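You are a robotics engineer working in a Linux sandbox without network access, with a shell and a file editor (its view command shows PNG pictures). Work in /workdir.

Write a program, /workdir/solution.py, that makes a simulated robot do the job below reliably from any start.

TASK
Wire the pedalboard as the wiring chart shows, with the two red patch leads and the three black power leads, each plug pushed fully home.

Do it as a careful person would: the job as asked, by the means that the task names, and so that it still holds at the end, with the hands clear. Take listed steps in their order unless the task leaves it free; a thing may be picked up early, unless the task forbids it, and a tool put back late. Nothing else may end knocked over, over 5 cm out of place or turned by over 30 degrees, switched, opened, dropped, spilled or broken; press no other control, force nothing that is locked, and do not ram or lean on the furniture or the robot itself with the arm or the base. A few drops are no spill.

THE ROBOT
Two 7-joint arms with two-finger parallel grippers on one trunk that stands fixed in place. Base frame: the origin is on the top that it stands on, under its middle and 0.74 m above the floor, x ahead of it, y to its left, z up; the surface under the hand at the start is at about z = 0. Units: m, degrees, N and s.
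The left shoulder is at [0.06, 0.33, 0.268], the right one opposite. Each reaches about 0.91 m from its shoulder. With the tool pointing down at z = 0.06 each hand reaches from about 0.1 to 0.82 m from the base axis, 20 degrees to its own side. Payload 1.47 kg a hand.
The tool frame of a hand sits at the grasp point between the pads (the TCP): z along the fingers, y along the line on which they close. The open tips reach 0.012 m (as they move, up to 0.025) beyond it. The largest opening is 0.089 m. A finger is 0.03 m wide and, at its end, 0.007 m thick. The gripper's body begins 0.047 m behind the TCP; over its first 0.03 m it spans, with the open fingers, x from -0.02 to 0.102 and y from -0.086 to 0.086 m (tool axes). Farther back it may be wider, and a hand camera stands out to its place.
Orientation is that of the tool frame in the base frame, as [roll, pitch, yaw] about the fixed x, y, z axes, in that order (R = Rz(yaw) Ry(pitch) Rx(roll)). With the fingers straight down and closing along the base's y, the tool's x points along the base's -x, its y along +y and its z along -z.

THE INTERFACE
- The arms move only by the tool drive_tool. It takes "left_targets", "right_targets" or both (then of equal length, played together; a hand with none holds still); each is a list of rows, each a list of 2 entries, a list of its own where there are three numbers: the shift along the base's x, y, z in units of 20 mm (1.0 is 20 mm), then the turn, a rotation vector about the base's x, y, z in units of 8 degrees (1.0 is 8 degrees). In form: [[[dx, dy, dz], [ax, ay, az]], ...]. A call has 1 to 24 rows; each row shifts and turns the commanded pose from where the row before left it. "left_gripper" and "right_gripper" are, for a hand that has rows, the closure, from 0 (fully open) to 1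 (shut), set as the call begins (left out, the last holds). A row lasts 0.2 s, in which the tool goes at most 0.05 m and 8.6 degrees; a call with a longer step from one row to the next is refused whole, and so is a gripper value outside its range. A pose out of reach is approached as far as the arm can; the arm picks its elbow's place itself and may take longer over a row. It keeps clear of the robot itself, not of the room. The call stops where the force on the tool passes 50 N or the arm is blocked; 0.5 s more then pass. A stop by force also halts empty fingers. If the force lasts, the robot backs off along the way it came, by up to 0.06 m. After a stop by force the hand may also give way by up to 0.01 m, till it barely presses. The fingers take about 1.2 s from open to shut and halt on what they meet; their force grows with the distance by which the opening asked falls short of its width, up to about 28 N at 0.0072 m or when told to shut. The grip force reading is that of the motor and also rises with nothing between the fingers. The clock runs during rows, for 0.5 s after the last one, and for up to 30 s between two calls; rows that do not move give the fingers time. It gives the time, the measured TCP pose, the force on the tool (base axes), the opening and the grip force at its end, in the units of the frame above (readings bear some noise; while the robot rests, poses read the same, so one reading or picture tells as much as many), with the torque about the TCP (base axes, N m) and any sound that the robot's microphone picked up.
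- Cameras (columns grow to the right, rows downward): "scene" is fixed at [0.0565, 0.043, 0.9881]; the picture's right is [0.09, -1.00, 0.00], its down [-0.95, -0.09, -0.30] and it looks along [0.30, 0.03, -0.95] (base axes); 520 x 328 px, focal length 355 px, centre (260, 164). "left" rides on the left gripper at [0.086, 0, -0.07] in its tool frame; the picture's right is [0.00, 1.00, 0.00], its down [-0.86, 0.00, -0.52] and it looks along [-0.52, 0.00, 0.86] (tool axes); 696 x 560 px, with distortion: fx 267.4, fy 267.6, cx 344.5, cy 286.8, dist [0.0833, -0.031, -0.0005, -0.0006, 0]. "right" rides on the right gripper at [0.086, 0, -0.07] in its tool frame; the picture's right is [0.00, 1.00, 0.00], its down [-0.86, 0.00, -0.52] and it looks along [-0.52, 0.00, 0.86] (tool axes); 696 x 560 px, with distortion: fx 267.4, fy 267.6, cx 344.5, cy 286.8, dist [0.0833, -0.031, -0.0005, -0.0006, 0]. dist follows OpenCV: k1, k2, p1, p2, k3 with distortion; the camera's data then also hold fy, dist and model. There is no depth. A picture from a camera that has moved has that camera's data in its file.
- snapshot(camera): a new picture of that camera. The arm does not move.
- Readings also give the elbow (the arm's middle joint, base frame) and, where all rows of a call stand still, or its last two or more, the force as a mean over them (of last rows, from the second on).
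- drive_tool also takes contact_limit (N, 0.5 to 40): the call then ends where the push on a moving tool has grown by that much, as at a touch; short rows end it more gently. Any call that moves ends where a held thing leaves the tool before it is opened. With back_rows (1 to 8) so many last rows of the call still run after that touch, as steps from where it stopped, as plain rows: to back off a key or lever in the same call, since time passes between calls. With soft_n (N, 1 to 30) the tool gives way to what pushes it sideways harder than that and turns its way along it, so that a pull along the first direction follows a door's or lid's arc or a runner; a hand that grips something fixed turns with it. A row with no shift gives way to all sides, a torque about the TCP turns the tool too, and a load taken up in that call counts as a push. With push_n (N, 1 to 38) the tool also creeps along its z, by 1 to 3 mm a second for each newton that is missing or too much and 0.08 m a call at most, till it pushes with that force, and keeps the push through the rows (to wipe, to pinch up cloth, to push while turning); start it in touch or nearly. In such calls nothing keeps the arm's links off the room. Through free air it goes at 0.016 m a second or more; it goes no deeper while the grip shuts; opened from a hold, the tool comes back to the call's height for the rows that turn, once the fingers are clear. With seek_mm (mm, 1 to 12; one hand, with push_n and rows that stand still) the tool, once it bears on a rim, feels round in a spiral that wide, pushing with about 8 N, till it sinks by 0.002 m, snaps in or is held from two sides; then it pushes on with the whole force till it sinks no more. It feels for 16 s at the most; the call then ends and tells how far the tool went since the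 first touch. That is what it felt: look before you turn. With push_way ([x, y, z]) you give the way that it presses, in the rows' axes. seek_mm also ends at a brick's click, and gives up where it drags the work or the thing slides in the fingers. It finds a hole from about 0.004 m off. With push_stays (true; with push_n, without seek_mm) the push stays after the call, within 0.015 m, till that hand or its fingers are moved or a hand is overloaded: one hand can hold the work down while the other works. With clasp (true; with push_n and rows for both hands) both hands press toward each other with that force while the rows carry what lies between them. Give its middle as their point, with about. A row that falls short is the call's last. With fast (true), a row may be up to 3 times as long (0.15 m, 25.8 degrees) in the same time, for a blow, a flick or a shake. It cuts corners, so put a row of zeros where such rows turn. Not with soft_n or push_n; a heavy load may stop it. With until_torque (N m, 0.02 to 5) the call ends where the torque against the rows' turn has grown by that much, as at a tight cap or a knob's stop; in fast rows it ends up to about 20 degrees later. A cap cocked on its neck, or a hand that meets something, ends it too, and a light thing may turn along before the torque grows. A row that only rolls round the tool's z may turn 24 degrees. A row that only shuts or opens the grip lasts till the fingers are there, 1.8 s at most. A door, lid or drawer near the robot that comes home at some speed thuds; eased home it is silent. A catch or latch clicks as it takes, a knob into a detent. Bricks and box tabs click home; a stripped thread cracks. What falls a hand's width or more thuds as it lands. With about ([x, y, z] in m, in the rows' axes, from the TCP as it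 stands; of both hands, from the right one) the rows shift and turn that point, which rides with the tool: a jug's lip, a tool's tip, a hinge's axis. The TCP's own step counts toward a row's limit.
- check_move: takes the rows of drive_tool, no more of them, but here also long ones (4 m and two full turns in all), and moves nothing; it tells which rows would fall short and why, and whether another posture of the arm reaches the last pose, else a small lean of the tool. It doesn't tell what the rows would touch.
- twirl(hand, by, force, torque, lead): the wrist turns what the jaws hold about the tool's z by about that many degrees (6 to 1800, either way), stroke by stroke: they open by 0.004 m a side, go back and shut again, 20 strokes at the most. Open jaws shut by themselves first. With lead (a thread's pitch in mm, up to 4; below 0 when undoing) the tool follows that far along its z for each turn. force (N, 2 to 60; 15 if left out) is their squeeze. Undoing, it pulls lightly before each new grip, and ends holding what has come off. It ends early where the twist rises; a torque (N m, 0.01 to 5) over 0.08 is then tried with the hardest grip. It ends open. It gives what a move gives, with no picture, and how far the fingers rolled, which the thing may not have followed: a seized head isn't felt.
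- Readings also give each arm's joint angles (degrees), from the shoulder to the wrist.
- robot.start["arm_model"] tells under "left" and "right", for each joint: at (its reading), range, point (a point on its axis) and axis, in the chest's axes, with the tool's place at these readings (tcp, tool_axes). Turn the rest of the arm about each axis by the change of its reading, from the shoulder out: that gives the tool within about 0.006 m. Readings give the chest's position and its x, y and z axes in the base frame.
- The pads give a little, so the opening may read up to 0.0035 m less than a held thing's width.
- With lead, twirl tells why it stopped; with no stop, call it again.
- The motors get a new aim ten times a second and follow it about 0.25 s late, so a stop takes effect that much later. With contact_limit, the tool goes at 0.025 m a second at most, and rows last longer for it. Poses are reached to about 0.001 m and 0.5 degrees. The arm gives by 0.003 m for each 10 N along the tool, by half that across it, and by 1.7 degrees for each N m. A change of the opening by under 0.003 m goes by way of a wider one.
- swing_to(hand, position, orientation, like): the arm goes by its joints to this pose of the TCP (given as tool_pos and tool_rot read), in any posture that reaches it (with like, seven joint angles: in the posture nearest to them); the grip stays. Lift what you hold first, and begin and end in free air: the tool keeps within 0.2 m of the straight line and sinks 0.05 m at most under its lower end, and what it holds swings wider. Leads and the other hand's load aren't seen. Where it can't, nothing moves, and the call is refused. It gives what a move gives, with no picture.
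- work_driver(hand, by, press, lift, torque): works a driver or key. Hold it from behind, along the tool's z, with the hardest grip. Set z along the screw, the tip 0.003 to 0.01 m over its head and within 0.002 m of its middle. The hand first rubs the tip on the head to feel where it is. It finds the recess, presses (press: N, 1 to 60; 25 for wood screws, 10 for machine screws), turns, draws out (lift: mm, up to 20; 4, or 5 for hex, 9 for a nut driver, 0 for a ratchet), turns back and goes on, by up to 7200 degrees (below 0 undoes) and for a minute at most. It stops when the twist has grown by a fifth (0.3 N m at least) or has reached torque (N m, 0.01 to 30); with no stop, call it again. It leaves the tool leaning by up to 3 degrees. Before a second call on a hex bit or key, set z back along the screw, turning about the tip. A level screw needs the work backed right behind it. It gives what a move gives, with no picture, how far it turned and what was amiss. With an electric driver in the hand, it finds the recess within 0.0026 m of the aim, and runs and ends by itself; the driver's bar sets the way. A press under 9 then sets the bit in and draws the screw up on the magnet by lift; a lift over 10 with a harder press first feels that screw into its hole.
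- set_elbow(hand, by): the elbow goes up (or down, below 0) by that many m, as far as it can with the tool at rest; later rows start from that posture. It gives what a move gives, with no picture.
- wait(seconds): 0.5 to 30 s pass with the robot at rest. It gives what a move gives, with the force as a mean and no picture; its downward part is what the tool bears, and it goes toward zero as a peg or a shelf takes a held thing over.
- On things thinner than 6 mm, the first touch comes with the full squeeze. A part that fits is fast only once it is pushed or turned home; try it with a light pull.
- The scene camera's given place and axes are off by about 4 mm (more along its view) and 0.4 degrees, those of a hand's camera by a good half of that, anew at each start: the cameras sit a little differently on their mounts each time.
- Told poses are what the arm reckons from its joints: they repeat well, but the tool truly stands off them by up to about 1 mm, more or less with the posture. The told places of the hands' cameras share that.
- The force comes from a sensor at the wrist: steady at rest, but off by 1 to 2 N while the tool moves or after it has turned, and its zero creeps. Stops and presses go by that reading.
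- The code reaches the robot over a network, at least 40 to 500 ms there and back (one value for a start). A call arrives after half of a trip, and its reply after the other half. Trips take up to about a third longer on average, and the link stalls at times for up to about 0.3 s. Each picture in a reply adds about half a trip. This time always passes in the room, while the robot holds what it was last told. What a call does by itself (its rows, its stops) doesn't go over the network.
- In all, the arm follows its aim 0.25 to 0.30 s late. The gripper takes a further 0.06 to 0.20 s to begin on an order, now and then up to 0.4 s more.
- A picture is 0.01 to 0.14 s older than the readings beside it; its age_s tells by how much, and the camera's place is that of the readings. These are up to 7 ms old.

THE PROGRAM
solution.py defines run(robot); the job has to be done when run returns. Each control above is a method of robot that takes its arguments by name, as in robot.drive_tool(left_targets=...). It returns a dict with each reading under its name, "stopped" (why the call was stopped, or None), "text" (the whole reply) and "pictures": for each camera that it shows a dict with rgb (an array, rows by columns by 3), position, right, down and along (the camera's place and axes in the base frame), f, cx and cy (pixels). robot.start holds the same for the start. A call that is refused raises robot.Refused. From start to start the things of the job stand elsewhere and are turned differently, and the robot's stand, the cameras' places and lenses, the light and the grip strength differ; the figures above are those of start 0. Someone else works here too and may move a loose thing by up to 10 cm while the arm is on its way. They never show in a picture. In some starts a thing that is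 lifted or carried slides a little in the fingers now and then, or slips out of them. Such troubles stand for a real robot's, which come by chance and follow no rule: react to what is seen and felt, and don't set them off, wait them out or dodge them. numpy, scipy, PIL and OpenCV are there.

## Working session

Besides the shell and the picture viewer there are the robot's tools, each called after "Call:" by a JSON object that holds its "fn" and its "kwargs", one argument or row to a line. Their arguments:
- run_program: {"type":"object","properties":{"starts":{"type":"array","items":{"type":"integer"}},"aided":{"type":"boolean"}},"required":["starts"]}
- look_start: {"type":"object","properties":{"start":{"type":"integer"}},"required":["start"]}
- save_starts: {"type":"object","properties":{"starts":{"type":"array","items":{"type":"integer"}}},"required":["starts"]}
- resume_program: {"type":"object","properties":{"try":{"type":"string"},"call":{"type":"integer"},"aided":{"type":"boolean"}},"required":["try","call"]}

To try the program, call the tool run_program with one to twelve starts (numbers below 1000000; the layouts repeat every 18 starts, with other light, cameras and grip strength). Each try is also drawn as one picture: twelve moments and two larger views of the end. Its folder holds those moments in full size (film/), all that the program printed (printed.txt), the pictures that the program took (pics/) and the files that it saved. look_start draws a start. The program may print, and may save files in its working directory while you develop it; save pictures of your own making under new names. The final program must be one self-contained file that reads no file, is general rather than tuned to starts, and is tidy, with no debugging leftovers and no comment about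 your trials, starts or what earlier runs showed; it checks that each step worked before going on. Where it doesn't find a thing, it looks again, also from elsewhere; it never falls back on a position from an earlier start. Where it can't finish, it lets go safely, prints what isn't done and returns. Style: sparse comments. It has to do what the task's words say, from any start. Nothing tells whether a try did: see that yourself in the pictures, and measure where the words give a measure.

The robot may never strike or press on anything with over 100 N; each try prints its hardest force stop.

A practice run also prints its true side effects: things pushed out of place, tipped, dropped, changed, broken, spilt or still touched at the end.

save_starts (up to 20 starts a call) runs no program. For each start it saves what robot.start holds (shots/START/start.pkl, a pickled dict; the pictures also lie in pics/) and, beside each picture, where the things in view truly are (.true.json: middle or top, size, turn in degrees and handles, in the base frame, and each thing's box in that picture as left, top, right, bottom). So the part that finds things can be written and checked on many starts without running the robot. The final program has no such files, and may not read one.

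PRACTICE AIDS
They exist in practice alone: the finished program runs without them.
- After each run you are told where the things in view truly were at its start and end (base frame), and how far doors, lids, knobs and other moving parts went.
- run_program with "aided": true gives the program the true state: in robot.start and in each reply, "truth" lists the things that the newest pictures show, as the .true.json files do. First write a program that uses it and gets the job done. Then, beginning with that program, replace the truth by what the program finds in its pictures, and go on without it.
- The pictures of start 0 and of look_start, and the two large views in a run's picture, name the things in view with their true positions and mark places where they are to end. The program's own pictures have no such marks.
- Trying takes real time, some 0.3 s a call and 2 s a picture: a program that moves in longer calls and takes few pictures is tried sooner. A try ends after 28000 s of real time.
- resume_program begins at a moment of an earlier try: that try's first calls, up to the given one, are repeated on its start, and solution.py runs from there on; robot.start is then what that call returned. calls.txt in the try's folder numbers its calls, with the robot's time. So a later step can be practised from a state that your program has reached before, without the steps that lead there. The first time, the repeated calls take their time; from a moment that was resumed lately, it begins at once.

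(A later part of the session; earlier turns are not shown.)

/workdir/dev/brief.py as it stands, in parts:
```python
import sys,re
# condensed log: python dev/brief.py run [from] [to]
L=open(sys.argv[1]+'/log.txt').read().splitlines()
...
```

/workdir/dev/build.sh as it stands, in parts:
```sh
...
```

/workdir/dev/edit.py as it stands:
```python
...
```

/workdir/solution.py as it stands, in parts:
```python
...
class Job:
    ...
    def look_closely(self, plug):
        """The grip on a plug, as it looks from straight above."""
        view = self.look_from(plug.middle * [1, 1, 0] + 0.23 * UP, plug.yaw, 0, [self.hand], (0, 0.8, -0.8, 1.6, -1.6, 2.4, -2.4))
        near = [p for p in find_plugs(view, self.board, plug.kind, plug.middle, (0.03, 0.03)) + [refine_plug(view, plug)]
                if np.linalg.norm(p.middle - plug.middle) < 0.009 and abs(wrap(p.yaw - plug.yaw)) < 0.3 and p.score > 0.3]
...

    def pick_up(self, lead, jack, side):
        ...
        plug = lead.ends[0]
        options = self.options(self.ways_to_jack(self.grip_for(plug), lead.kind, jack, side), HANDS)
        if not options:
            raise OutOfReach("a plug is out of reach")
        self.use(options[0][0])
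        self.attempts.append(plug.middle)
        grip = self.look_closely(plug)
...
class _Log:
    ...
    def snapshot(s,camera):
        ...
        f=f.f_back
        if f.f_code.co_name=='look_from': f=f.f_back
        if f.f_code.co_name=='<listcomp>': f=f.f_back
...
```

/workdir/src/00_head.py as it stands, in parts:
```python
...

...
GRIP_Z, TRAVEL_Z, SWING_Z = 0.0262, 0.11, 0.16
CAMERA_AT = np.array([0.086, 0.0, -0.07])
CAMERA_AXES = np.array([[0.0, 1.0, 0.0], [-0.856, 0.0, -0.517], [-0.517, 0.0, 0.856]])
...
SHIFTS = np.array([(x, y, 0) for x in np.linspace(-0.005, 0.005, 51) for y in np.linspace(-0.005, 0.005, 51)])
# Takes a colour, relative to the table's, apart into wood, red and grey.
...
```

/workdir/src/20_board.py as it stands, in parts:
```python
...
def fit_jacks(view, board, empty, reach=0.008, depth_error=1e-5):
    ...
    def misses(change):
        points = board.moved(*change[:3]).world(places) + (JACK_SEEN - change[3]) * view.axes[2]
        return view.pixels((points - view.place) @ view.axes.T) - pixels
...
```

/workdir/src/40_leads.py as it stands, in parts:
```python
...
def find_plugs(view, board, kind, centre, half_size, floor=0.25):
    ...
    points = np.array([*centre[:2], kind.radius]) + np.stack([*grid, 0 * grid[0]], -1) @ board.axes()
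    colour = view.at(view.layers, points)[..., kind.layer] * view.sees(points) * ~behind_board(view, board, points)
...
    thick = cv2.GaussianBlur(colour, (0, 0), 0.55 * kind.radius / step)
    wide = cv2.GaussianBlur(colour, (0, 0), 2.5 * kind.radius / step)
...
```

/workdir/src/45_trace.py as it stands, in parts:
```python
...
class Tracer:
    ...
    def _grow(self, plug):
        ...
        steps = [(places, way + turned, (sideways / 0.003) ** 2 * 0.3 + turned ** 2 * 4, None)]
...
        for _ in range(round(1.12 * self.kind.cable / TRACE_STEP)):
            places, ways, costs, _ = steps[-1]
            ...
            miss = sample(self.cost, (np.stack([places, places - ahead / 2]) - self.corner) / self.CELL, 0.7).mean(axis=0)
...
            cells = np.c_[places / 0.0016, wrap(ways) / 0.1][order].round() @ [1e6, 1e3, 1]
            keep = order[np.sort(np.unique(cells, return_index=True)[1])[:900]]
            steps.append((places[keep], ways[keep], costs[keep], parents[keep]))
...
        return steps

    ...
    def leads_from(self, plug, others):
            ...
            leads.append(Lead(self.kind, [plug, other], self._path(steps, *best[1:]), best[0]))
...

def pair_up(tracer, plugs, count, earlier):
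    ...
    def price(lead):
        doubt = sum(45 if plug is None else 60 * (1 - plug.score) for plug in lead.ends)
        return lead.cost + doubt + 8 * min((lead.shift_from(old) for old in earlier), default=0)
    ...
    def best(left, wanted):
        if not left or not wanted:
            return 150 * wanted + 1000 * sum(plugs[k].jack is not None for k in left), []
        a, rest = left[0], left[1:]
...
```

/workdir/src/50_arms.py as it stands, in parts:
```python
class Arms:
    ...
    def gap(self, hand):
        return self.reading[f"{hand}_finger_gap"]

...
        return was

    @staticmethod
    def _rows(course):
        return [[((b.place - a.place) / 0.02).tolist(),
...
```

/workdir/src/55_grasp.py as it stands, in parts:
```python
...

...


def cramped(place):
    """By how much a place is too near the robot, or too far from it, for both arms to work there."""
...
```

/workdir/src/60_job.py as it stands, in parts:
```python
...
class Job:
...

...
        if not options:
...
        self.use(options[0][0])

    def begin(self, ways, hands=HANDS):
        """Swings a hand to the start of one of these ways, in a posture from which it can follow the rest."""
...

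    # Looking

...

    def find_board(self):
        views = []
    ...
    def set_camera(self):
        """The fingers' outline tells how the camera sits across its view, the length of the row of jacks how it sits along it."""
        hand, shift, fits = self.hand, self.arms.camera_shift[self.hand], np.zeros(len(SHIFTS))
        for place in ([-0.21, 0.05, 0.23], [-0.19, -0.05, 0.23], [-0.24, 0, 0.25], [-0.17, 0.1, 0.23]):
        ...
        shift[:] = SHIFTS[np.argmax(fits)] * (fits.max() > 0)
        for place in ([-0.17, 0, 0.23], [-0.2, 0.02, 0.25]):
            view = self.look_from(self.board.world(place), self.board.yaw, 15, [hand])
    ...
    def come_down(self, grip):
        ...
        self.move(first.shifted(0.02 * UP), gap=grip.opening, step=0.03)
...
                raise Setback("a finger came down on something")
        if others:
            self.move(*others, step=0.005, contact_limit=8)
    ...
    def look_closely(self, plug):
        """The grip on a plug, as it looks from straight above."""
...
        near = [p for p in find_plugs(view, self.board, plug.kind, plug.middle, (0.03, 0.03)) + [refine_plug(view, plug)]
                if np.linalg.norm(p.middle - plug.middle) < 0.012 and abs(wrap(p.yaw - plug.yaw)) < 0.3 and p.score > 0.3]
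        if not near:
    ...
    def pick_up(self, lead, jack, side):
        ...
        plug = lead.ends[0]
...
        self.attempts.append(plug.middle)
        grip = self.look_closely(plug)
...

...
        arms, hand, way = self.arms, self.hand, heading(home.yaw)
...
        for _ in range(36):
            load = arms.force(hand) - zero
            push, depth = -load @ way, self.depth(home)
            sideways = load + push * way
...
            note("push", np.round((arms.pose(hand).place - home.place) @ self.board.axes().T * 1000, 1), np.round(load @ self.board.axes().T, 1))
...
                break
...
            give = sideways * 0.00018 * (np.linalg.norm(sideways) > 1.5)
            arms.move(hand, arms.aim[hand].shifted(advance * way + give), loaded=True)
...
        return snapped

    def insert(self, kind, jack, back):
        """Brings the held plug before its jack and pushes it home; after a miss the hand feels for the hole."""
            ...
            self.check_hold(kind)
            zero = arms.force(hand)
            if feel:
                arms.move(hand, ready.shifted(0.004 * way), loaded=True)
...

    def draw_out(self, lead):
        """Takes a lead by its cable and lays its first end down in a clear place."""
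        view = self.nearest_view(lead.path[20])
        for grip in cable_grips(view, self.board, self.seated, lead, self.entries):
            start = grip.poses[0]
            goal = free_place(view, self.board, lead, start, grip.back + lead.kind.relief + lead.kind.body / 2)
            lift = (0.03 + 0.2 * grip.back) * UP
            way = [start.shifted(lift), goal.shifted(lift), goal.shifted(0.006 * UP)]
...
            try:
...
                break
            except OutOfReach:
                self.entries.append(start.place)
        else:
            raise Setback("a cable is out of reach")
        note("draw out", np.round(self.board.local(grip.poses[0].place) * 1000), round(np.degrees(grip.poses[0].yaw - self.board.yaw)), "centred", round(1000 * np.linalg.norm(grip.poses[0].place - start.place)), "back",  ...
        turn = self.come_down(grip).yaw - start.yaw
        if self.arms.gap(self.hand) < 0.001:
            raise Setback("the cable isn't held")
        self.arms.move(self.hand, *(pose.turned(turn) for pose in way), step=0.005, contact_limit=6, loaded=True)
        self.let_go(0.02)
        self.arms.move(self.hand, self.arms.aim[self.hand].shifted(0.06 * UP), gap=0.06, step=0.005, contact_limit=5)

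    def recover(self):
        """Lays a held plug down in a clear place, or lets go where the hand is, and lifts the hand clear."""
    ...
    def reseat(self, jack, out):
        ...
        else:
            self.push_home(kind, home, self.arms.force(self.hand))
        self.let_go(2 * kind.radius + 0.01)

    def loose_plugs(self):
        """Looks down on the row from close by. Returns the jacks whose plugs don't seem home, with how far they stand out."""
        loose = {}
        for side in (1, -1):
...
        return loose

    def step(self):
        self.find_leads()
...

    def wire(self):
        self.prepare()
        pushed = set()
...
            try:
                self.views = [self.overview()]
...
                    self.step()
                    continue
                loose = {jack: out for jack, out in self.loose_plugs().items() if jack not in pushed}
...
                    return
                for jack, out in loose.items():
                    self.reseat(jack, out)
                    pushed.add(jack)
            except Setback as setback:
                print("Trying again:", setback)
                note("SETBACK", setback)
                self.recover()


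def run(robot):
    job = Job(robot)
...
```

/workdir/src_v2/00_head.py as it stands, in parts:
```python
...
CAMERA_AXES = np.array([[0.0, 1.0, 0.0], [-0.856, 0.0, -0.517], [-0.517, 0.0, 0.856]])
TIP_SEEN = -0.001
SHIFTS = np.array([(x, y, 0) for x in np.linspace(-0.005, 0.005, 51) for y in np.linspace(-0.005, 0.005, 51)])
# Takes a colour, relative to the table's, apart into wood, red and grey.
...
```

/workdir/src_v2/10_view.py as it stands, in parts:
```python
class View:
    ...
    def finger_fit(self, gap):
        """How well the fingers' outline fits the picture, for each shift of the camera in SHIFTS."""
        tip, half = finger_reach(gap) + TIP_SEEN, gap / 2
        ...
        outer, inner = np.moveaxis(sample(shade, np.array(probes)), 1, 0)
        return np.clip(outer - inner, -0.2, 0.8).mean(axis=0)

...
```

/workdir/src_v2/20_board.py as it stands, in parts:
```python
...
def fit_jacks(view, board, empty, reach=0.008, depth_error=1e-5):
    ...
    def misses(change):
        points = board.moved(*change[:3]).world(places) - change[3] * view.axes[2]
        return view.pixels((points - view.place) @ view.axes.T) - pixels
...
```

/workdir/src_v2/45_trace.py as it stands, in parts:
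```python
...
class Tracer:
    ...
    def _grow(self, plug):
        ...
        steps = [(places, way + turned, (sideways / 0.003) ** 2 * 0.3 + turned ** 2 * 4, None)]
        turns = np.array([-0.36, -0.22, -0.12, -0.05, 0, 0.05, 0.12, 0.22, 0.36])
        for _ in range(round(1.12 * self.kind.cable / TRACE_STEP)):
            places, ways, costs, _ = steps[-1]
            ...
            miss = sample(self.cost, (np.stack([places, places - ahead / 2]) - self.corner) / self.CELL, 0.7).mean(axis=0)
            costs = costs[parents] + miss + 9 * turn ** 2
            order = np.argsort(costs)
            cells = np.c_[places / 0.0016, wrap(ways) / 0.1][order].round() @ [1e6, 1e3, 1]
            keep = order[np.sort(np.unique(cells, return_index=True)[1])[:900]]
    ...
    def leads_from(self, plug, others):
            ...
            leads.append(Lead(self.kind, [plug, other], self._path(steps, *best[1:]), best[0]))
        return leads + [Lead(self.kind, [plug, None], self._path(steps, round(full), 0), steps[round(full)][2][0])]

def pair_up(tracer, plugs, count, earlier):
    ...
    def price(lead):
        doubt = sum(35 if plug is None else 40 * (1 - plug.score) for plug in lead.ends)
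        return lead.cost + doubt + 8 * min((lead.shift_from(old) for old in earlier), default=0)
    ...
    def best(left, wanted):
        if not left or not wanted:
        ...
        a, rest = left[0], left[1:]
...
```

```bash
cd /workdir && python - <<'E'
def sub(f,*pairs):
    s=open(f).read()
    for a,b in pairs:
        assert a in s,(f,a)
        s=s.replace(a,b)
    open(f,'w').write(s)
def between(f,a,b,new):
    s=open(f).read(); i=s.index(a); j=s.index(b,i); open(f,'w').write(s[:i]+new+s[j:])
open('dev/edit.py','w').write('''def sub(f,*pairs):
    s=open(f).read()
    for a,b in pairs:
        assert a in s,(f,a)
        s=s.replace(a,b)
    open(f,'w').write(s)
def between(f,a,b,new):
    s=open(f).read(); i=s.index(a); j=s.index(b,i); open(f,'w').write(s[:i]+new+s[j:])
''')
sub('src/00_head.py',('TIP_SEEN = -0.001\n','TIP_SEEN, JACK_SEEN = -0.001, 0.0026\n'))
sub('src/20_board.py',('.world(places) - change[3] * view.axes[2]','.world(places) + (JACK_SEEN - change[3]) * view.axes[2]'))
sub('src/40_leads.py',('''    colour = view.at(view.layers, points)[..., kind.layer] * view.sees(points) * ~behind_board(view, board, points)
''','''    colour = view.at(view.layers, points)[..., kind.layer] * view.sees(points) * ~behind_board(view, board, points)
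    colour *= np.hypot(points[..., 0], points[..., 1]) > TRUNK_FOOT
'''))
sub('src/00_head.py',('GRIP_Z, TRAVEL_Z','TRUNK_FOOT = 0.072\nGRIP_Z, TRAVEL_Z'))
sub('src/45_trace.py',
('''        turns = np.array([-0.36, -0.22, -0.12, -0.05, 0, 0.05, 0.12, 0.22, 0.36])
''','''        turns = np.array([-0.55, -0.36, -0.22, -0.12, -0.05, 0, 0.05, 0.12, 0.22, 0.36, 0.55])
        astray = np.zeros(len(places))
'''),
('''            costs = costs[parents] + miss + 9 * turn ** 2
            order = np.argsort(costs)
''','''            costs = costs[parents] + miss + np.minimum(9 * turn ** 2, 2.4 * abs(turn))
            astray = 0.75 * astray[parents] + miss
            order = np.argsort(costs + 3 * astray)
'''),
('''            steps.append((places[keep], ways[keep], costs[keep], parents[keep]))
''','''            steps.append((places[keep], ways[keep], costs[keep], parents[keep]))
            astray = astray[keep]
'''),
('''        return leads + [Lead(self.kind, [plug, None], self._path(steps, round(full), 0), steps[round(full)][2][0])]''',
'''        costs = steps[round(full)][2]
        return leads + [Lead(self.kind, [plug, None], self._path(steps, round(full), np.argmin(costs)), costs.min())]'''),
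('35 if plug is None else 40 * (1 - plug.score)','45 if plug is None else 60 * (1 - plug.score)'),
('return 130 * wanted','return 150 * wanted'))
sub('src/50_arms.py',('''    @staticmethod
    def _rows''','''    def heard(self, sound):
        """Whether there was such a sound since this was last asked."""
        was, self.sounds = sound in self.sounds, self.sounds.replace(sound, "")
        return was

    @staticmethod
    def _rows'''))
sub('src/55_grasp.py',('''def cramped(place):''','''def centred(view, kind, grip):
    """The same grip on a cable, moved sideways to where this view shows the cable."""
    pose = grip.poses[0]
    offsets = np.linspace(-0.008, 0.008, 17)[:, None] * beside(pose.yaw)
    points = np.array([*pose.place[:2], kind.cable_radius]) + offsets + np.linspace(-0.012, 0.012, 13)[:, None, None] * heading(pose.yaw)
    shown = view.at(view.layers, points)[..., kind.layer].mean(axis=0) - 30 * np.linalg.norm(offsets, axis=1)
    return replace(grip, poses=[pose.shifted(offsets[np.argmax(shown)])])


def cramped(place):'''))
J='src/60_job.py'
sub(J,('''        self.arms.move(self.hand, first, step=0.004, contact_limit=4)
        if self.arms.pose(self.hand).place[2] > first.place[2] + 0.0014:
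            raise Setback("a finger came down on something")
''','''        for goal, limit, slack in ((first.shifted(0.003 * UP), {"contact_limit": 4}, 0.0035), (first, {}, 0.0015)):
            self.arms.move(self.hand, goal, step=0.005, **limit)
            if self.arms.pose(self.hand).place[2] > goal.place[2] + slack:
                raise Setback("a finger came down on something")
'''),
('''        view = self.look_from(plug.middle * [1, 1, 0] + 0.23 * UP, plug.yaw, 0, [self.hand], (0, 0.8, -0.8, 1.6, -1.6, 2.4, -2.4))
''','''        view = self.look_down(plug.middle, plug.yaw)
'''),
('''    # Looking

''','''    # Looking

    def look_down(self, place, yaw):
        return self.look_from(place * [1, 1, 0] + 0.23 * UP, yaw, 0, [self.hand], (0, 0.8, -0.8, 1.6, -1.6, 2.4, -2.4))

'''),
('np.linalg.norm(p.middle - plug.middle) < 0.009 and','np.linalg.norm(p.middle - plug.middle) < 0.012 and'),
('''        options = self.options(self.ways_to_jack(self.grip_for(plug), lead.kind, jack, side), HANDS)
        if not options:
            raise OutOfReach("a plug is out of reach")
        self.use(options[0][0])
''','''        self.choose_hand(self.ways_to_jack(self.grip_for(plug), lead.kind, jack, side))
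'''),
('''    def begin(self''','''    def choose_hand(self, ways):
        options = self.options(ways, HANDS)
        if not options:
            raise OutOfReach("a lead is out of reach")
        self.use(options[0][0])

    def begin(self'''))
between(J,'    def push_home','    def insert','''    def push_home(self, kind, home, zero):
        """Pushes in short steps, giving way sideways, until the plug stands firm. Returns whether it snapped in on the way."""
        arms, hand, way = self.arms, self.hand, heading(home.yaw)
        arms.heard("snap")
        snapped = False
        for _ in range(36):
            load = arms.force(hand) - zero
            push, depth = -load @ way, self.depth(home)
            sideways = load + push * way
            snapped |= arms.heard("snap")
            note("push", np.round((arms.pose(hand).place - home.place) @ self.board.axes().T * 1000, 1), np.round(load @ self.board.axes().T, 1))
            if push > (14.5 if snapped else 13 if depth < -0.6 * kind.pin else 19) or depth > 0.011:
                break
            advance = 0.003 if snapped else 0.002 if push > 3 or abs(depth + kind.pin) < 0.004 or depth > -0.005 else 0.004
            give = sideways * 0.00018 * (np.linalg.norm(sideways) > 1.5)
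            arms.move(hand, arms.aim[hand].shifted(advance * way + give), loaded=True)
        arms.move(hand, arms.aim[hand].shifted(sideways * 0.00015 - max(push, 0) * 0.00042 * way), loaded=True)
        return snapped

''')
sub(J,('            zero, arms.sounds = arms.force(hand), ""\n','            zero = arms.force(hand)\n'),
('        self.arms.sounds = ""\n',''),('self.arms.force(self.hand), 14)','self.arms.force(self.hand))'))
between(J,'    def draw_out','    def recover','''    def draw_out(self, lead):
        """Takes a lead by its cable and lays its first end down in a clear place."""
        view = self.nearest_view(lead.path[20])
        for grip in cable_grips(view, self.board, self.seated, lead, self.entries):
            start = grip.poses[0]
            goal = free_place(view, self.board, lead, start, grip.back + lead.kind.relief + lead.kind.body / 2)
            lift = (0.03 + 0.2 * grip.back) * UP
            way = [start.shifted(lift), goal.shifted(lift), goal.shifted(0.006 * UP)]
            ways = [[pose.turned(turn) for pose in grip.way_down() + way] for turn in (0, np.pi)]
            try:
                self.choose_hand(ways)
                grip = centred(self.look_down(start.place, start.yaw), lead.kind, grip)
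                self.begin(ways)
                break
            except OutOfReach:
                self.entries.append(start.place)
        else:
            raise Setback("a cable is out of reach")
        note("draw out", np.round(self.board.local(grip.poses[0].place) * 1000), round(np.degrees(grip.poses[0].yaw - self.board.yaw)), "centred", round(1000 * np.linalg.norm(grip.poses[0].place - start.place)), "back", round(grip.back, 3), "risk", round(grip.risk, 2), "to", np.round(self.board.local(goal.place) * 1000), round(np.degrees(goal.yaw - self.board.yaw)))
        turn = self.come_down(grip).yaw - start.yaw
        if self.arms.gap(self.hand) < 0.001:
            raise Setback("the cable isn't held")
        self.arms.move(self.hand, *(pose.turned(turn) for pose in way), step=0.005, contact_limit=6, loaded=True)
        self.let_go(0.02)
        self.arms.move(self.hand, self.arms.aim[self.hand].shifted(0.06 * UP), gap=0.06, step=0.005, contact_limit=5)

''')
between(J,'    def loose_plugs','    def step','''    def loose_plugs(self):
        """Looks down on the row from close by. Returns the jacks whose plugs don't seem home, with how far they stand out."""
        loose = {}
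        for side in (1, -1):
            view = self.look_from(self.board.world([-0.03, side * 0.1, 0.25]), self.board.yaw, -25, [self.hand])
            outs = {jack: standing_out(view, self.board, jack, kind) for jack, kind in self.seated.items() if side * JACK_ALONG[jack] > -0.06}
            found = [out for out in outs.values() if out is not None]
            usual = np.median(found) if len(found) >= 3 else 0.001
            note("stands", outs)
            for jack, out in outs.items():
                if side * JACK_ALONG[jack] > 0 and (out is None or out > usual + 0.0035):
                    loose[jack] = 0.003 if out is None else out - usual
        return loose

''')
between(J,'    def wire','def run','''    def wire(self):
        self.prepare()
        pushed = set()
        for _ in range(40):
            try:
                self.views = [self.overview()]
                if self.arms.heard("pop"):
                    pushed.clear()
                elif self.open_links():
                    self.step()
                    continue
                loose = {jack: out for jack, out in self.loose_plugs().items() if jack not in pushed}
                if not loose and not self.open_links():
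                    return
                for jack, out in loose.items():
                    self.reseat(jack, out)
                    pushed.add(jack)
            except Setback as setback:
                print("Trying again:", setback)
                note("SETBACK", setback)
                self.recover()


''')
E
sed -i "s/        if f.f_code.co_name=='look_from': f=f.f_back/        while f.f_code.co_name in('look_from','look_down'): f=f.f_back/" dev/wrap.py
cat > /tmp/a.py <<'E'
exec(open('/workdir/dev/replay.py').read())
n_=note
for run in ('runs/009_start30','runs/009_start21'):
  for f in pics(run):
    if 'overview' not in f: continue
    J=job_at(run,int(f.split('/p')[-1].split('_')[0]))
    if not J.open_links(): continue
    note=lambda *a:None; t=time.time(); J.find_leads(); note=n_
    print(f[-18:-13],[(l.kind.name[0],round(float(l.cost)),*[None if e is None else round(e.score,1) for e in l.ends]) for l in J.leads],'%.1fs'%(time.time()-t))
for f in pics('runs/009_start30')+pics('runs/009_start21'):
    if 'loose' in f:
        v=SV(f); print([(j,standing_out(v,Board(*v.p['board']),j,PATCH if k=='red' else POWER)) for j,k in sorted(v.p['seated'].items())])
E
python /tmp/a.py
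```

```text
/p039 [('r', 3, 1.0, 0.9), ('r', 3, 0.9, 0.9), ('b', 6, 1.0, 1.0), ('b', 2, 1.0, 1.0), ('b', 5, 1.0, 1.0)] 4.5s
/p066 [('r', 6, 1.0, 0.9), ('r', 4, 0.9, 0.9), ('b', 6, 1.0, 1.0), ('b', 5, 1.0, 1.0), ('b', 2, 1.0, 1.0)] 4.0s
/p075 [('r', 5, 1.0, 0.9), ('r', 5, 0.9, 0.9), ('b', 6, 1.0, 1.0), ('b', 4, 1.0, 1.0), ('b', 2, 1.0, 1.0)] 3.6s
/p084 [('r', 5, 0.9, 1.0), ('r', 4, 0.9, 1.0), ('b', 6, 1.0, 1.0), ('b', 2, 1.0, 1.0), ('b', 5, 1.0, 1.0)] 3.6s
/p097 [('r', 6, 0.9, 1.0), ('r', 5, 1.0, 0.9), ('b', 12, 1.0, 1.0), ('b', 9, 0.9, 1.0), ('b', 1, 1.0, 1.0)] 4.1s
/p106 [('r', 5, 0.9, 1.0), ('r', 5, 0.9, 1.0), ('b', 14, 1.0, 1.0), ('b', 1, 1.0, 1.0), ('b', 9, 1.0, 1.0)] 4.7s
/p131 [('r', 5, 0.9, 1.0), ('r', 4, 0.9, 0.9), ('b', 7, 1.0, 1.0), ('b', 2, 1.0, 1.0)] 3.3s
/p160 [('r', 5, 0.9, 1.0), ('r', 5, 0.9, 0.9), ('b', 6, 1.0, 1.0), ('b', 1, 1.0, 1.0)] 3.3s
/p173 [('r', 4, 0.9, 1.0), ('r', 5, 0.9, 0.9), ('b', 3, 1.0, 0.9), ('b', 2, 1.0, 1.0)] 3.4s
/p200 [('r', 5, 1.0, None), ('r', 11, 0.9, 0.9), ('b', 2, 1.0, 1.0)] 6.5s
/p237 [('r', 6, 1.0, None), ('r', 3, 0.9, 0.9), ('b', 2, 1.0, 1.0)] 7.5s
/p270 [('r', 3, 1.0, None), ('b', 2, 1.0, 1.0)] 6.6s
/p285 [('r', 4, 0.9, None), ('b', 2, 0.9, 0.9)] 6.3s
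/p311 [('r', 3, 0.9, None), ('b', 5, 1.0, 1.0)] 6.9s
/p326 [('r', 4, 0.9, None), ('b', 9, 1.0, 1.0)] 8.5s
/p353 [('r', 4, 0.9, None)] 3.0s
/p387 [('r', 4, 1.0, 1.0)] 2.1s
/p400 [('r', 7, 0.8, 1.0)] 1.0s
/p036 [('r', 3, 0.9, 1.0), ('r', 3, 0.9, 0.9), ('b', 3, 1.0, 1.0), ('b', 3, 1.0, 1.0), ('b', 7, 1.0, 0.9)] 4.4s
/p061 [('r', 3, 0.9, 0.9), ('r', 4, 0.9, 0.9), ('b', 12, 1.0, 1.0), ('b', 5, 1.0, 1.0), ('b', 18, 0.9, 0.9)] 4.5s
/p074 [('r', 3, 0.9, 0.9), ('r', 4, 0.9, 0.9), ('b', 10, 1.0, 1.0), ('b', 5, 1.0, 1.0), ('b', 18, 0.9, 0.9)] 3.8s
/p100 [('r', 3, 0.9, 0.9), ('r', 5, 0.8, 0.9), ('b', 5, 1.0, 1.0), ('b', 17, 0.9, 0.9)] 3.2s
/p124 [('r', 3, 0.9, 0.9), ('r', 7, 0.9, 0.9), ('b', 14, 1.0, 0.9), ('b', 5, 1.0, 1.0)] 2.8s
/p151 [('r', 3, 1.0, 1.0), ('r', 6, 0.9, 0.9), ('b', 3, 1.0, 1.0)] 3.1s
/p185 [('r', 5, 0.9, 1.0), ('r', 3, 0.9, 0.9), ('b', 4, 1.0, 1.0)] 3.1s
/p220 [('r', 3, 0.9, 0.9), ('b', 5, 1.0, 1.0)] 2.4s
/p252 [('r', 3, 1.0, 1.0), ('b', 4, 1.0, 1.0)] 2.4s
/p287 [('b', 2, 1.0, 1.0)] 1.0s
/p312 [('b', 5, 1.0, 1.0)] 0.9s
[(1, 0.001), (2, -0.001), (3, -0.001), (4, 0.001), (6, 0.003), (7, 0.006), (8, 0.004), (9, None), (10, None), (11, None)]
[(1, None), (2, -0.002), (3, -0.001), (4, 0.006), (6, 0.002), (7, 0.002), (8, 0.002), (9, -0.001), (10, 0.002), (11, 0.0)]
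[(1, 0.001), (2, -0.001), (3, -0.001), (4, 0.001), (6, 0.004), (7, 0.002), (8, 0.003), (9, None), (10, None), (11, None)]
[(1, None), (2, -0.002), (3, -0.001), (4, 0.0), (6, 0.002), (7, 0.001), (8, 0.001), (9, -0.002), (10, 0.001), (11, -0.001)]
[(1, 0.001), (2, -0.001), (3, -0.001), (4, 0.0), (6, 0.001), (7, 0.004), (8, 0.001), (9, None), (10, None), (11, None)]
[(1, None), (2, -0.002), (3, -0.002), (4, 0.001), (6, 0.001), (7, 0.001), (8, 0.0), (9, -0.002), (10, 0.001), (11, -0.002)]
[(1, 0.001), (2, -0.002), (3, -0.002), (4, 0.001), (6, 0.002), (7, 0.002), (8, 0.01), (9, -0.001), (10, None), (11, None)]
[(1, None), (2, -0.001), (3, -0.001), (4, 0.003), (6, 0.002), (7, 0.002), (8, 0.002), (9, 0.0), (10, 0.002), (11, 0.0)]
```

```bash
cd /workdir && sed -i 's/TRUNK_FOOT = 0.072/TRUNK_FOOT = 0.055/' src/00_head.py && sh dev/build.sh && cat > /tmp/a.py <<'E'
exec(open('/workdir/dev/replay.py').read())
ims=[]
for run,ns in (('runs/009_start30',(11,19,25,31)),('runs/009_start21',(9,12,23,26))):
  for n in ns:
    v=LV(pic(run,n)); gap=v.p['state'][v.p['hand']+'_finger_gap']; fit=v.finger_fit(gap); sh=SHIFTS[fit.argmax()]
    tip,half=finger_reach(gap)+TIP_SEEN,gap/2; Z=4; x0,y0=285,310
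    im=cv2.resize(bgr(v.rgb*1.4)[y0:y0+90,x0:x0+115],None,fx=Z,fy=Z,interpolation=cv2.INTER_CUBIC)
    for side in(-1,1):
        pts=[(0.015,side*(half+y),tip) for y in np.linspace(.003,.006,4)]+[(0.015,side*(half+.007),tip-z) for z in np.linspace(.002,.016,6)]+[(x,side*half,tip) for x in np.linspace(-.012,.01,6)]
        for u in v.pixels((np.array(pts)-CAMERA_AT)@CAMERA_AXES.T-sh): cv2.circle(im,(int((u[0]-x0+.5)*Z),int((u[1]-y0+.5)*Z)),2,(0,255,0),-1)
    cv2.putText(im,'%s %.1f %.1f %.2f'%(v.p['hand'][0],sh[0]*1000,sh[1]*1000,fit.max()),(5,18),0,.6,(0,0,255),2); ims.append(im)
mont(ims,4,'v/a.png')
E
python /tmp/a.py
```

```text
(no output)
```

View /workdir/v/a.png

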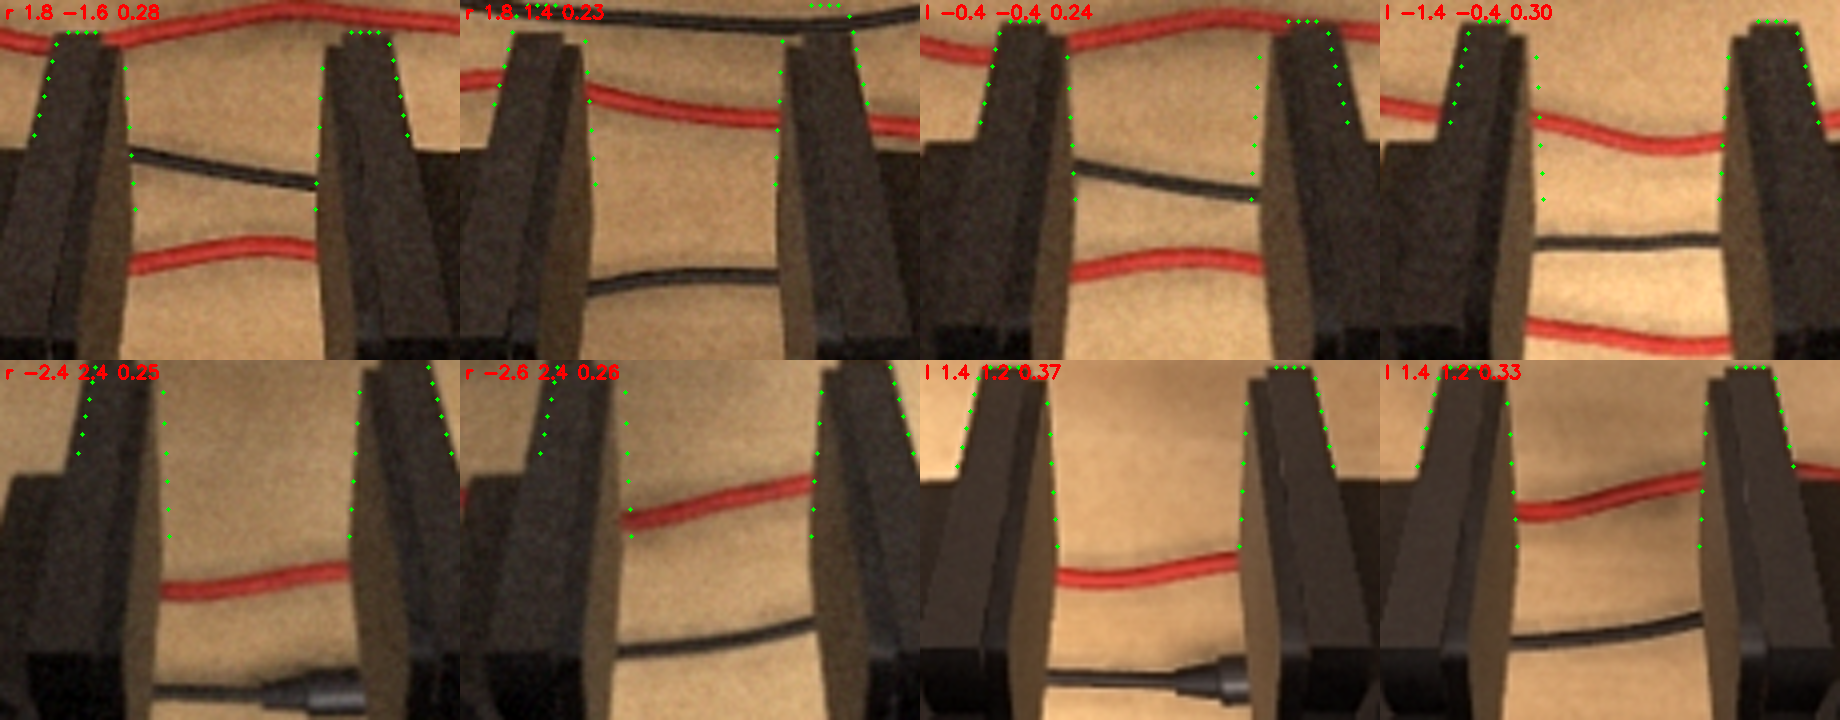

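```bash
cd /workdir && python - <<'E'
exec(open('dev/edit.py').read())
sub('src/10_view.py',('''"""How well the fingers' outline fits the picture''','''"""How well each finger's outline fits the picture'''),
('return np.clip(outer - inner, -0.2, 0.8).mean(axis=0)','return np.clip(outer - inner, -0.2, 0.8).reshape(2, -1, len(SHIFTS)).mean(axis=1)'))
between('src/60_job.py','        hand, shift, fits =','        for place in ([-0.17, 0, 0.23]','''        hand, shift = self.hand, self.arms.camera_shift[self.hand]
        views = [self.look_from(self.board.world(place), self.board.yaw, -20, [hand])
                 for place in ([-0.22, 0.04, 0.24], [-0.2, -0.04, 0.23], [-0.175, 0.0, 0.22])]
        fits = np.mean([view.finger_fit(self.arms.gap(hand)) for view in views], axis=0)
        note("fingers", hand, np.round(SHIFTS[np.argmax(fits, axis=1), :2] * 1000, 1).tolist(), fits.max(axis=1).round(2))
        if fits.max(axis=1).min() > 0.15:
            shift[:] = SHIFTS[np.argmax(fits, axis=1)].mean(axis=0)
''')
E
sed -i "s/while f.f_code.co_name in('look_from','look_down'): f=f.f_back/while f.f_code.co_name in('look_from','look_down','<listcomp>'): f=f.f_back/" dev/wrap.py
cat > /tmp/a.py <<'E'
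exec(open('/workdir/dev/replay.py').read())
for run,ns in (('runs/009_start30',(11,14,17)),('runs/009_start30',(25,28,31)),('runs/009_start21',(9,12,15)),('runs/009_start21',(23,26,29))):
    fs=[]
    for n in ns:
        v=LV(pic(run,n)); fs.append(v.finger_fit(v.p['state'][v.p['hand']+'_finger_gap']))
    f=np.mean(fs,0); print((SHIFTS[f.argmax(1),:2]*1000).round(1).tolist(),f.max(1))
E
python /tmp/a.py; sh dev/build.sh
cat > dev/sum.py <<'E'
import sys,subprocess,re
for r in sys.argv[1:]:
    out=subprocess.run(['python','dev/brief.py',r],capture_output=True,text=True).stdout.splitlines()
    print('==',r); line=''
    for l in out:
        if re.match(r'\d+ (options|standing|plan|hindr|fingers)',l): continue
        m=re.match(r'(\d+) MOVE (\w)\w+ (\S+) (.*)',l)
        if m:
            if line: print(line)
            line='%s %s%s %s'%(m[1],m[2],m[3],re.sub(r'\.?\s+',' ',m[4]).replace('.]',']')); continue
        m=re.match(r'\d+ hover (\[.*?\]) (\S+) (\S+) back (\S+) open (\S+) entry (\S+) roll (\S+) risk (\S+)',l)
        if m: line+=' s%s b%d e%s r%s k%s'%(m[3],float(m[4])*1000,m[6],m[7],m[8]); continue
        m=re.match(r'\d+ jacks (\d+) (\[.*?\]) (\[.*?\])',l)
        if m: js=eval(m[2]); line+=' J%d%s%s'%(len(js),'*'*(int(m[1]) in js),[float(x) for x in m[3][1:-1].split()][:2]); continue
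        m=re.match(r'  push (.*)\| end (\[.*?\]) side max (\S+)',l)
        if m:
            steps=m[1].split(); snap='snap' in m[1]
            line+=(' ok@%s %s'%(steps[-1],m[2]) if snap and float(m[3])<5 else ' PUSH '+m[1]+m[2]+' side'+m[3]); continue
        if line: print(line); line=''
        print('   ',re.sub(r'J\[.*?\] ','',l)[:170])
    if line: print(line)
E
```

```text
[[2.2, -1.6], [1.6, -1.6]] [0.31423712 0.38336286]
[[-0.2, -0.4], [-1.8, -0.4]] [0.36203694 0.34049845]
[[-1.4, 2.4], [-2.6, 2.4]] [0.2666193  0.39435494]
[[1.2, 1.2], [1.4, 1.2]] [0.38839838 0.2960041 ]
```

Call:
{"fn": "run_program", "kwargs": {
  "starts": [37,42,51,47],
  "aided": true
}}

```text
start 37: the program ran to its end; ended at 1423 s after 665 calls; force stops 0; side effects: none; picture: runs/012_start37/film.png
truly, at the start (base frame, m): red patch lead middle [0.349, -0.003, 0.004]; patch plug middle [0.341, 0.237, 0.007], turned 11.0 degrees; patch plug middle [0.325, -0.244, 0.007], turned 176.0 degrees; red patch lead middle [0.275, 0.081, 0.003]; patch plug middle [0.281, 0.323, 0.007], turned 12.0 degrees; patch plug middle [0.268, -0.161, 0.007], turned 159.0 degrees; black power lead middle [0.427, -0.077, 0.002]; power plug middle [0.369, 0.101, 0.005], turned 18.0 degrees; power plug middle [0.482, -0.255, 0.005], turned -162.0 degrees; black power lead middle [0.327, -0.037, 0.002]; power plug middle [0.306, 0.143, 0.005], turned 166.0 degrees; power plug middle [0.374, -0.217, 0.005], turned 5.0 degrees; black power lead middle [0.187, 0.073, 0.002]; power plug middle [0.171, 0.26, 0.005], turned -175.0 degrees; power plug middle [0.205, -0.112, 0.005], turned 6.0 degrees; cream control knob middle [0.398, 0.378, 0.01], turned -90.0 degrees
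truly, at the end (base frame, m): red patch lead middle [0.342, 0.021, 0.003]; patch plug middle [0.377, 0.26, 0.007], turned 160.0 degrees; patch plug middle [0.285, -0.214, 0.007], turned 144.0 degrees; red patch lead middle [0.274, 0.082, 0.003]; patch plug middle [0.281, 0.323, 0.007], turned 14.0 degrees; patch plug middle [0.26, -0.16, 0.007], turned 134.0 degrees; black power lead middle [0.394, -0.111, 0.016]; power plug middle [0.386, 0.05, 0.006], turned -168.0 degrees; power plug middle [0.422, -0.132, 0.072], turned 102.0 degrees; black power lead middle [0.319, 0.224, 0.009]; power plug middle [0.348, 0.243, 0.006], turned -37.0 degrees; power plug middle [0.312, 0.06, 0.007], turned 12.0 degrees; black power lead middle [0.317, 0.128, 0.008]; power plug middle [0.23, 0.068, 0.006], turned 137.0 degrees; power plug middle [0.257, 0.051, 0.006], turned 129.0 degrees
Trying again: the right hand didn't get there: stopped in row 10 (right hand): the held thing left the tool; the commanded pose is now the measured one
Trying again: a cable is out of reach
Trying again: a finger came down on something
Trying again: the cable isn't held
Trying again: the cable isn't held
Trying again: the cable isn't held
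Trying again: a finger came down on something
Trying again: a finger came down on something
Trying again: a cable is out of reach
Trying again: a finger came down on something
Trying again: a finger came down on something
Trying again: a finger came down on something
Trying again: the cable isn't held
Trying again: a finger came down on something
Trying again: a cable is out of reach
Trying again: a cable is out of reach
Trying again: the cable isn't held
Trying again: a finger came down on something
Trying again: the cable isn't held
Trying again: a finger came down on something
Trying again: a finger came down on something
Trying again: the cable isn't held
Trying again: a finger came down on something
Trying again: the cable isn't held
Trying again: a cable is out of reach
Trying again: the cable isn't held
Trying again: a finger came down on something
Trying again: a finger came down on something
Trying again: a finger came down on something
Trying again: a finger came down on something
Trying again: the cable isn't held
Trying again: a finger came down on something
Trying again: a finger came down on something
Trying again: the cable isn't held
Trying again: a finger came down on something
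Not done: the black lead from TUNER DC to SUPPLY 9 V
Not done: the red lead from TUNER OUT to FUZZ IN
Not done: the red lead from ECHO IN to FUZZ OUT
Not done: the black lead from ECHO DC to SUPPLY 18 V
Not done: the black lead from SUPPLY 12 V to FUZZ DC

start 42: the program ran to its end; ended at 21 s after 21 calls; force stops 0; side effects: none; picture: runs/012_start42/film.png
truly, at the start (base frame, m): red patch lead middle [0.38, -0.109, 0.003]; patch plug middle [0.328, 0.127, 0.007], turned 23.0 degrees; patch plug middle [0.432, -0.345, 0.007], turned -176.0 degrees; red patch lead middle [0.285, 0.057, 0.003]; patch plug middle [0.294, 0.299, 0.007], turned 8.0 degrees; patch plug middle [0.274, -0.185, 0.007], turned 163.0 degrees; black power lead middle [0.399, 0.02, 0.003]; power plug middle [0.395, 0.206, 0.005], turned 0.0 degrees; power plug middle [0.386, -0.165, 0.006], turned -168.0 degrees; black power lead middle [0.374, 0.097, 0.003]; power plug middle [0.337, 0.28, 0.005], turned -171.0 degrees; power plug middle [0.423, -0.083, 0.006], turned 9.0 degrees; black power lead middle [0.221, -0.043, 0.002]; power plug middle [0.208, 0.143, 0.005], turned -176.0 degrees; power plug middle [0.237, -0.229, 0.005], turned 5.0 degrees; wiring chart middle [0.664, 0.011, 0.191], turned -89.0 degrees
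truly, at the end (base frame, m): red patch lead middle [0.38, -0.109, 0.003]; patch plug middle [0.328, 0.127, 0.007], turned 23.0 degrees; patch plug middle [0.432, -0.345, 0.007], turned -176.0 degrees; red patch lead middle [0.285, 0.057, 0.003]; patch plug middle [0.294, 0.299, 0.007], turned 8.0 degrees; patch plug middle [0.274, -0.185, 0.007], turned 163.0 degrees; black power lead middle [0.399, 0.02, 0.003]; power plug middle [0.395, 0.206, 0.005], turned 0.0 degrees; power plug middle [0.386, -0.165, 0.006], turned -168.0 degrees; black power lead middle [0.374, 0.097, 0.003]; power plug middle [0.337, 0.28, 0.005], turned -171.0 degrees; power plug middle [0.423, -0.083, 0.006], turned 9.0 degrees; black power lead middle [0.221, -0.043, 0.002]; power plug middle [0.208, 0.143, 0.005], turned -176.0 degrees; pedalboard middle [0.501, -0.013, 0.039], turned -90.0 degrees; wiring chart middle [0.664, 0.011, 0.191], turned -89.0 degrees
Stopped: a place is out of reach
Not done: the black lead from TUNER DC to SUPPLY 9 V
Not done: the red lead from TUNER OUT to FUZZ IN
Not done: the red lead from ECHO IN to FUZZ OUT
Not done: the black lead from ECHO DC to SUPPLY 18 V
Not done: the black lead from SUPPLY 12 V to FUZZ DC

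start 51: the program ran to its end; ended at 1111 s after 726 calls; force stops 0; side effects: none; picture: runs/012_start51/film.png
truly, at the start (base frame, m): red patch lead middle [0.361, 0.051, 0.003]; patch plug middle [0.387, 0.292, 0.007], turned 174.0 degrees; patch plug middle [0.339, -0.189, 0.007], turned -5.0 degrees; red patch lead middle [0.241, -0.027, 0.003]; patch plug middle [0.268, 0.213, 0.007], turned 4.0 degrees; patch plug middle [0.212, -0.268, 0.007], turned 159.0 degrees; black power lead middle [0.386, 0.0, 0.023]; power plug middle [0.477, 0.13, 0.069], turned 119.0 degrees; power plug middle [0.381, -0.175, 0.005], turned 3.0 degrees; black power lead middle [0.298, 0.067, 0.002]; power plug middle [0.31, 0.254, 0.005], turned 176.0 degrees; power plug middle [0.287, -0.119, 0.005], turned -3.0 degrees; black power lead middle [0.201, 0.024, 0.002]; power plug middle [0.207, 0.21, 0.005], turned 178.0 degrees; power plug middle [0.199, -0.163, 0.005], turned -1.0 degrees; pedalboard middle [0.485, 0.013, 0.039], turned -91.0 degrees
truly, at the end (base frame, m): red patch lead middle [0.319, 0.024, 0.015]; patch plug middle [0.431, 0.155, 0.034], turned 87.0 degrees; patch plug middle [0.425, -0.123, 0.034], turned -92.0 degrees; red patch lead middle [0.32, -0.037, 0.019]; patch plug middle [0.43, 0.105, 0.034], turned 84.0 degrees; patch plug middle [0.424, -0.189, 0.034], turned -92.0 degrees; black power lead middle [0.332, 0.092, 0.022]; power plug middle [0.416, -0.008, 0.034], turned -91.0 degrees; power plug middle [0.419, 0.188, 0.034], turned -91.0 degrees; black power lead middle [0.327, -0.12, 0.019]; power plug middle [0.414, -0.156, 0.034], turned 91.0 degrees; power plug middle [0.416, -0.041, 0.034], turned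 -91.0 degrees; black power lead middle [0.337, 0.021, 0.028]; power plug middle [0.419, 0.073, 0.034], turned 90.0 degrees; power plug middle [0.416, -0.074, 0.034], turned 88.0 degrees
Trying again: a finger came down on something
Trying again: a finger came down on something
Trying again: the jack TUNER DC wasn't seen
Trying again: a finger came down on something
Trying again: a finger came down on something
Trying again: a finger came down on something
Trying again: a finger came down on something

start 47: the program ran to its end; ended at 706 s after 475 calls; force stops 1, the hardest at 50 N; side effects: none; picture: runs/012_start47/film.png
truly, at the start (base frame, m): red patch lead middle [0.324, -0.018, 0.003]; patch plug middle [0.337, 0.224, 0.007], turned 4.0 degrees; patch plug middle [0.31, -0.259, 0.007], turned 170.0 degrees; red patch lead middle [0.234, 0.086, 0.003]; patch plug middle [0.196, 0.325, 0.007], turned 19.0 degrees; patch plug middle [0.269, -0.153, 0.007], turned 174.0 degrees; black power lead middle [0.397, 0.085, 0.002]; power plug middle [0.403, 0.272, 0.005], turned 177.0 degrees; power plug middle [0.39, -0.101, 0.005], turned -1.0 degrees; black power lead middle [0.407, -0.088, 0.003]; power plug middle [0.388, 0.098, 0.006], turned -160.0 degrees; power plug middle [0.422, -0.274, 0.005], turned 4.0 degrees; black power lead middle [0.24, -0.048, 0.002]; power plug middle [0.208, 0.136, 0.005], turned -170.0 degrees; power plug middle [0.275, -0.232, 0.005], turned 11.0 degrees; wiring chart middle [0.661, 0.02, 0.191], turned -90.0 degrees
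truly, at the end (base frame, m): red patch lead middle [0.341, -0.013, 0.015]; patch plug middle [0.438, 0.138, 0.034], turned 85.0 degrees; patch plug middle [0.459, -0.156, 0.034], turned -89.0 degrees; red patch lead middle [0.333, 0.04, 0.018]; patch plug middle [0.435, 0.187, 0.034], turned 106.0 degrees; patch plug middle [0.455, -0.09, 0.034], turned 96.0 degrees; black power lead middle [0.345, 0.02, 0.015]; power plug middle [0.43, 0.105, 0.034], turned 92.0 degrees; power plug middle [0.441, -0.042, 0.034], turned 93.0 degrees; black power lead middle [0.348, -0.082, 0.018]; power plug middle [0.439, -0.009, 0.034], turned -85.0 degrees; power plug middle [0.447, -0.124, 0.034], turned 96.0 degrees; black power lead middle [0.341, 0.112, 0.02]; power plug middle [0.422, 0.219, 0.034], turned -84.0 degrees; power plug middle [0.436, 0.024, 0.034], turned 95.0 degrees
Trying again: the left hand didn't get there: stopped in row 6 (left hand): the force on the tool changed by as much as was asked; the commanded pose now lies on the row's line, as far along as the tool got
Trying again: the left hand didn't get there: stopped in row 3 (left hand): the force on the tool passed its limit at 50 N (the readings are from after the stop); the commanded pose is now the measured one
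Trying again: the left hand didn't get there: stopped in row 3 (left hand): the force on the tool changed by as much as was asked; the commanded pose now lies on the row's line, as far along as the tool got
Trying again: a finger came down on something
```

```bash
cd /workdir; python dev/sum.py runs/012_start37 | head -40; python dev/sum.py runs/012_start42; tail -12 runs/012_start42/log.txt | cut -c1-200
```

```text
== runs/012_start37
    17 camera right [-1.2  1.8  9.4] [0, 1, 2, 3, 4, 5, 6, 7, 8, 9, 10, 11]
    28 camera left [-1.5  1.6 -0.6] [0, 1, 2, 3, 4, 5, 6, 7, 8, 9, 10, 11]
30 b8 [ 23 -289] s1.0 b19 e0 r0 k0.0
    [41] 52.5s sight_jack r [415.6, -81.9, 130.3] [179.8, 7.2, 164.7] F[-0.6, 0.2, -0.5] g0.0 heard: thud | stopped in row 10 (right hand): the held thing left the tool; the 
    41 SETBACK the right hand didn't get there: stopped in row 10 (right hand): the held thing left the tool; the commanded pose is now the measured one
53 bNone None
    53 SETBACK a cable is out of reach
59 bNone [ -17 -262]
    63 draw out [ -61. -129.   26.] -62 centred 0 back 0.12 risk 0.85 to [-171.  -27.   26.] -62
    66 SETBACK a finger came down on something
75 bNone [ -18 -262]
    79 draw out [ -67. -114.   26.] -73 centred 0 back 0.136 risk 0.95 to [-207.  -62.   26.] -73
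96 bNone None
    100 draw out [-215.  -11.   26.] -103 centred 2 back 0.196 risk 1.6 to [-81. 136.  26.] -103
117 bNone None
    121 draw out [-108.  130.   26.] -100 centred 0 back 0.132 risk 0.92 to [-70. 233.  26.] -100
137 bNone None
    141 draw out [-199.  237.   26.] 181 centred 2 back 0.06 risk 0.6 to [-116.   57.   26.] 215
158 bNone None
    162 draw out [-74. 159.  26.] 182 centred 1 back 0.132 risk 0.95 to [-72. 110.  26.] 182
178 bNone None
    182 draw out [ 125. -273.   26.] 1 centred 0 back 0.024 risk 2.57 to [ -75. -280.   26.] 36
    186 SETBACK the cable isn't held
195 bNone None
    199 draw out [ 125. -273.   26.] -4 centred 0 back 0.024 risk 2.57 to [ -75. -280.   26.] 30
    203 SETBACK the cable isn't held
212 bNone None
    216 draw out [ 124. -273.   26.] -3 centred 0 back 0.024 risk 2.57 to [ -76. -280.   26.] 32
    220 SETBACK the cable isn't held
229 bNone None
    234 draw out [ 108. -273.   26.] 1 centred 0 back 0.032 risk 2.62 to [ -92. -280.   26.] 35
    237 SETBACK a finger came down on something
246 bNone None
    250 draw out [ 108. -271.   26.] -3 centred 0 back 0.04 risk 2.68 to [ -92. -278.   26.] 31
    253 SETBACK a finger came down on something
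262 bNone None
    262 SETBACK a cable is out of reach
268 bNone None
    273 draw out [ 131. -266.   26.] 24 centred 0 back 0.024 risk 2.57 to [ -69. -274.   26.] 58
== runs/012_start42
    17 camera right [-2.5  2.3  1.8] [0, 1, 2, 3, 4, 5, 6, 7, 8, 9, 10, 11]
    17 REFUSED right [ 0.23 -0.31  0.52 -0.5   0.    0.  ] [   7.  -42.    0.  100.    0.  122. -145.] it found no way there; nothing moved
    17 REFUSED left [ 0.28  0.03  0.14  0.   -0.35  0.  ] [  46.   -1.    1.  132.   16.   64. -142.] it found no way there; nothing moved
    17 REFUSED left [ 0.28  0.04  0.14  0.25 -0.35  0.  ] [  44.   -6.   -0.  138.   20.   60. -133.] it found no way there; nothing moved
    17 REFUSED left [ 0.28  0.01  0.14 -0.25 -0.35  0.  ] [  49.    3.    1.  127.   12.   67. -151.] it found no way there; nothing moved
    17 real 26 cpu 2
   [13] 16.6s set_camera~ r [321.9, -13.4, 124.7] [180.0, -20.2, -179.1] J[45,8,-2,124,15,64,-146] F[-0.1, -0.1, -0.4] g22.3 
   [14] snapshot right set_camera
fingers right [[-2.2, 2.4], [-2.8, 2.2]] [0.25 0.45]
   [15] 18.0s set_camera r [321.6, -14.4, 159.5] [179.9, -20.0, -179.1] J[45,5,-1,122,14,69,-145] F[-0.2, -0.3, -0.6] g22.3 
   [16] 19.5s set_camera~ r [370.4, -13.2, 184.5] [-179.7, 14.9, -179.1] J[47,-8,3,136,-16,43,-120] F[0.1, -0.1, 0.1] g22.3 
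   [17] snapshot right set_camera
camera right [-2.5  2.3  1.8] [0, 1, 2, 3, 4, 5, 6, 7, 8, 9, 10, 11]
REFUSED right [ 0.23 -0.31  0.52 -0.5   0.    0.  ] [   7.  -42.    0.  100.    0.  122. -145.] it found no way there; nothing moved
REFUSED left [ 0.28  0.03  0.14  0.   -0.35  0.  ] [  46.   -1.    1.  132.   16.   64. -142.] it found no way there; nothing moved
REFUSED left [ 0.28  0.04  0.14  0.25 -0.35  0.  ] [  44.   -6.   -0.  138.   20.   60. -133.] it found no way there; nothing moved
REFUSED left [ 0.28  0.01  0.14 -0.25 -0.35  0.  ] [  49.    3.    1.  127.   12.   67. -151.] it found no way there; nothing moved
real 26 cpu 2
```

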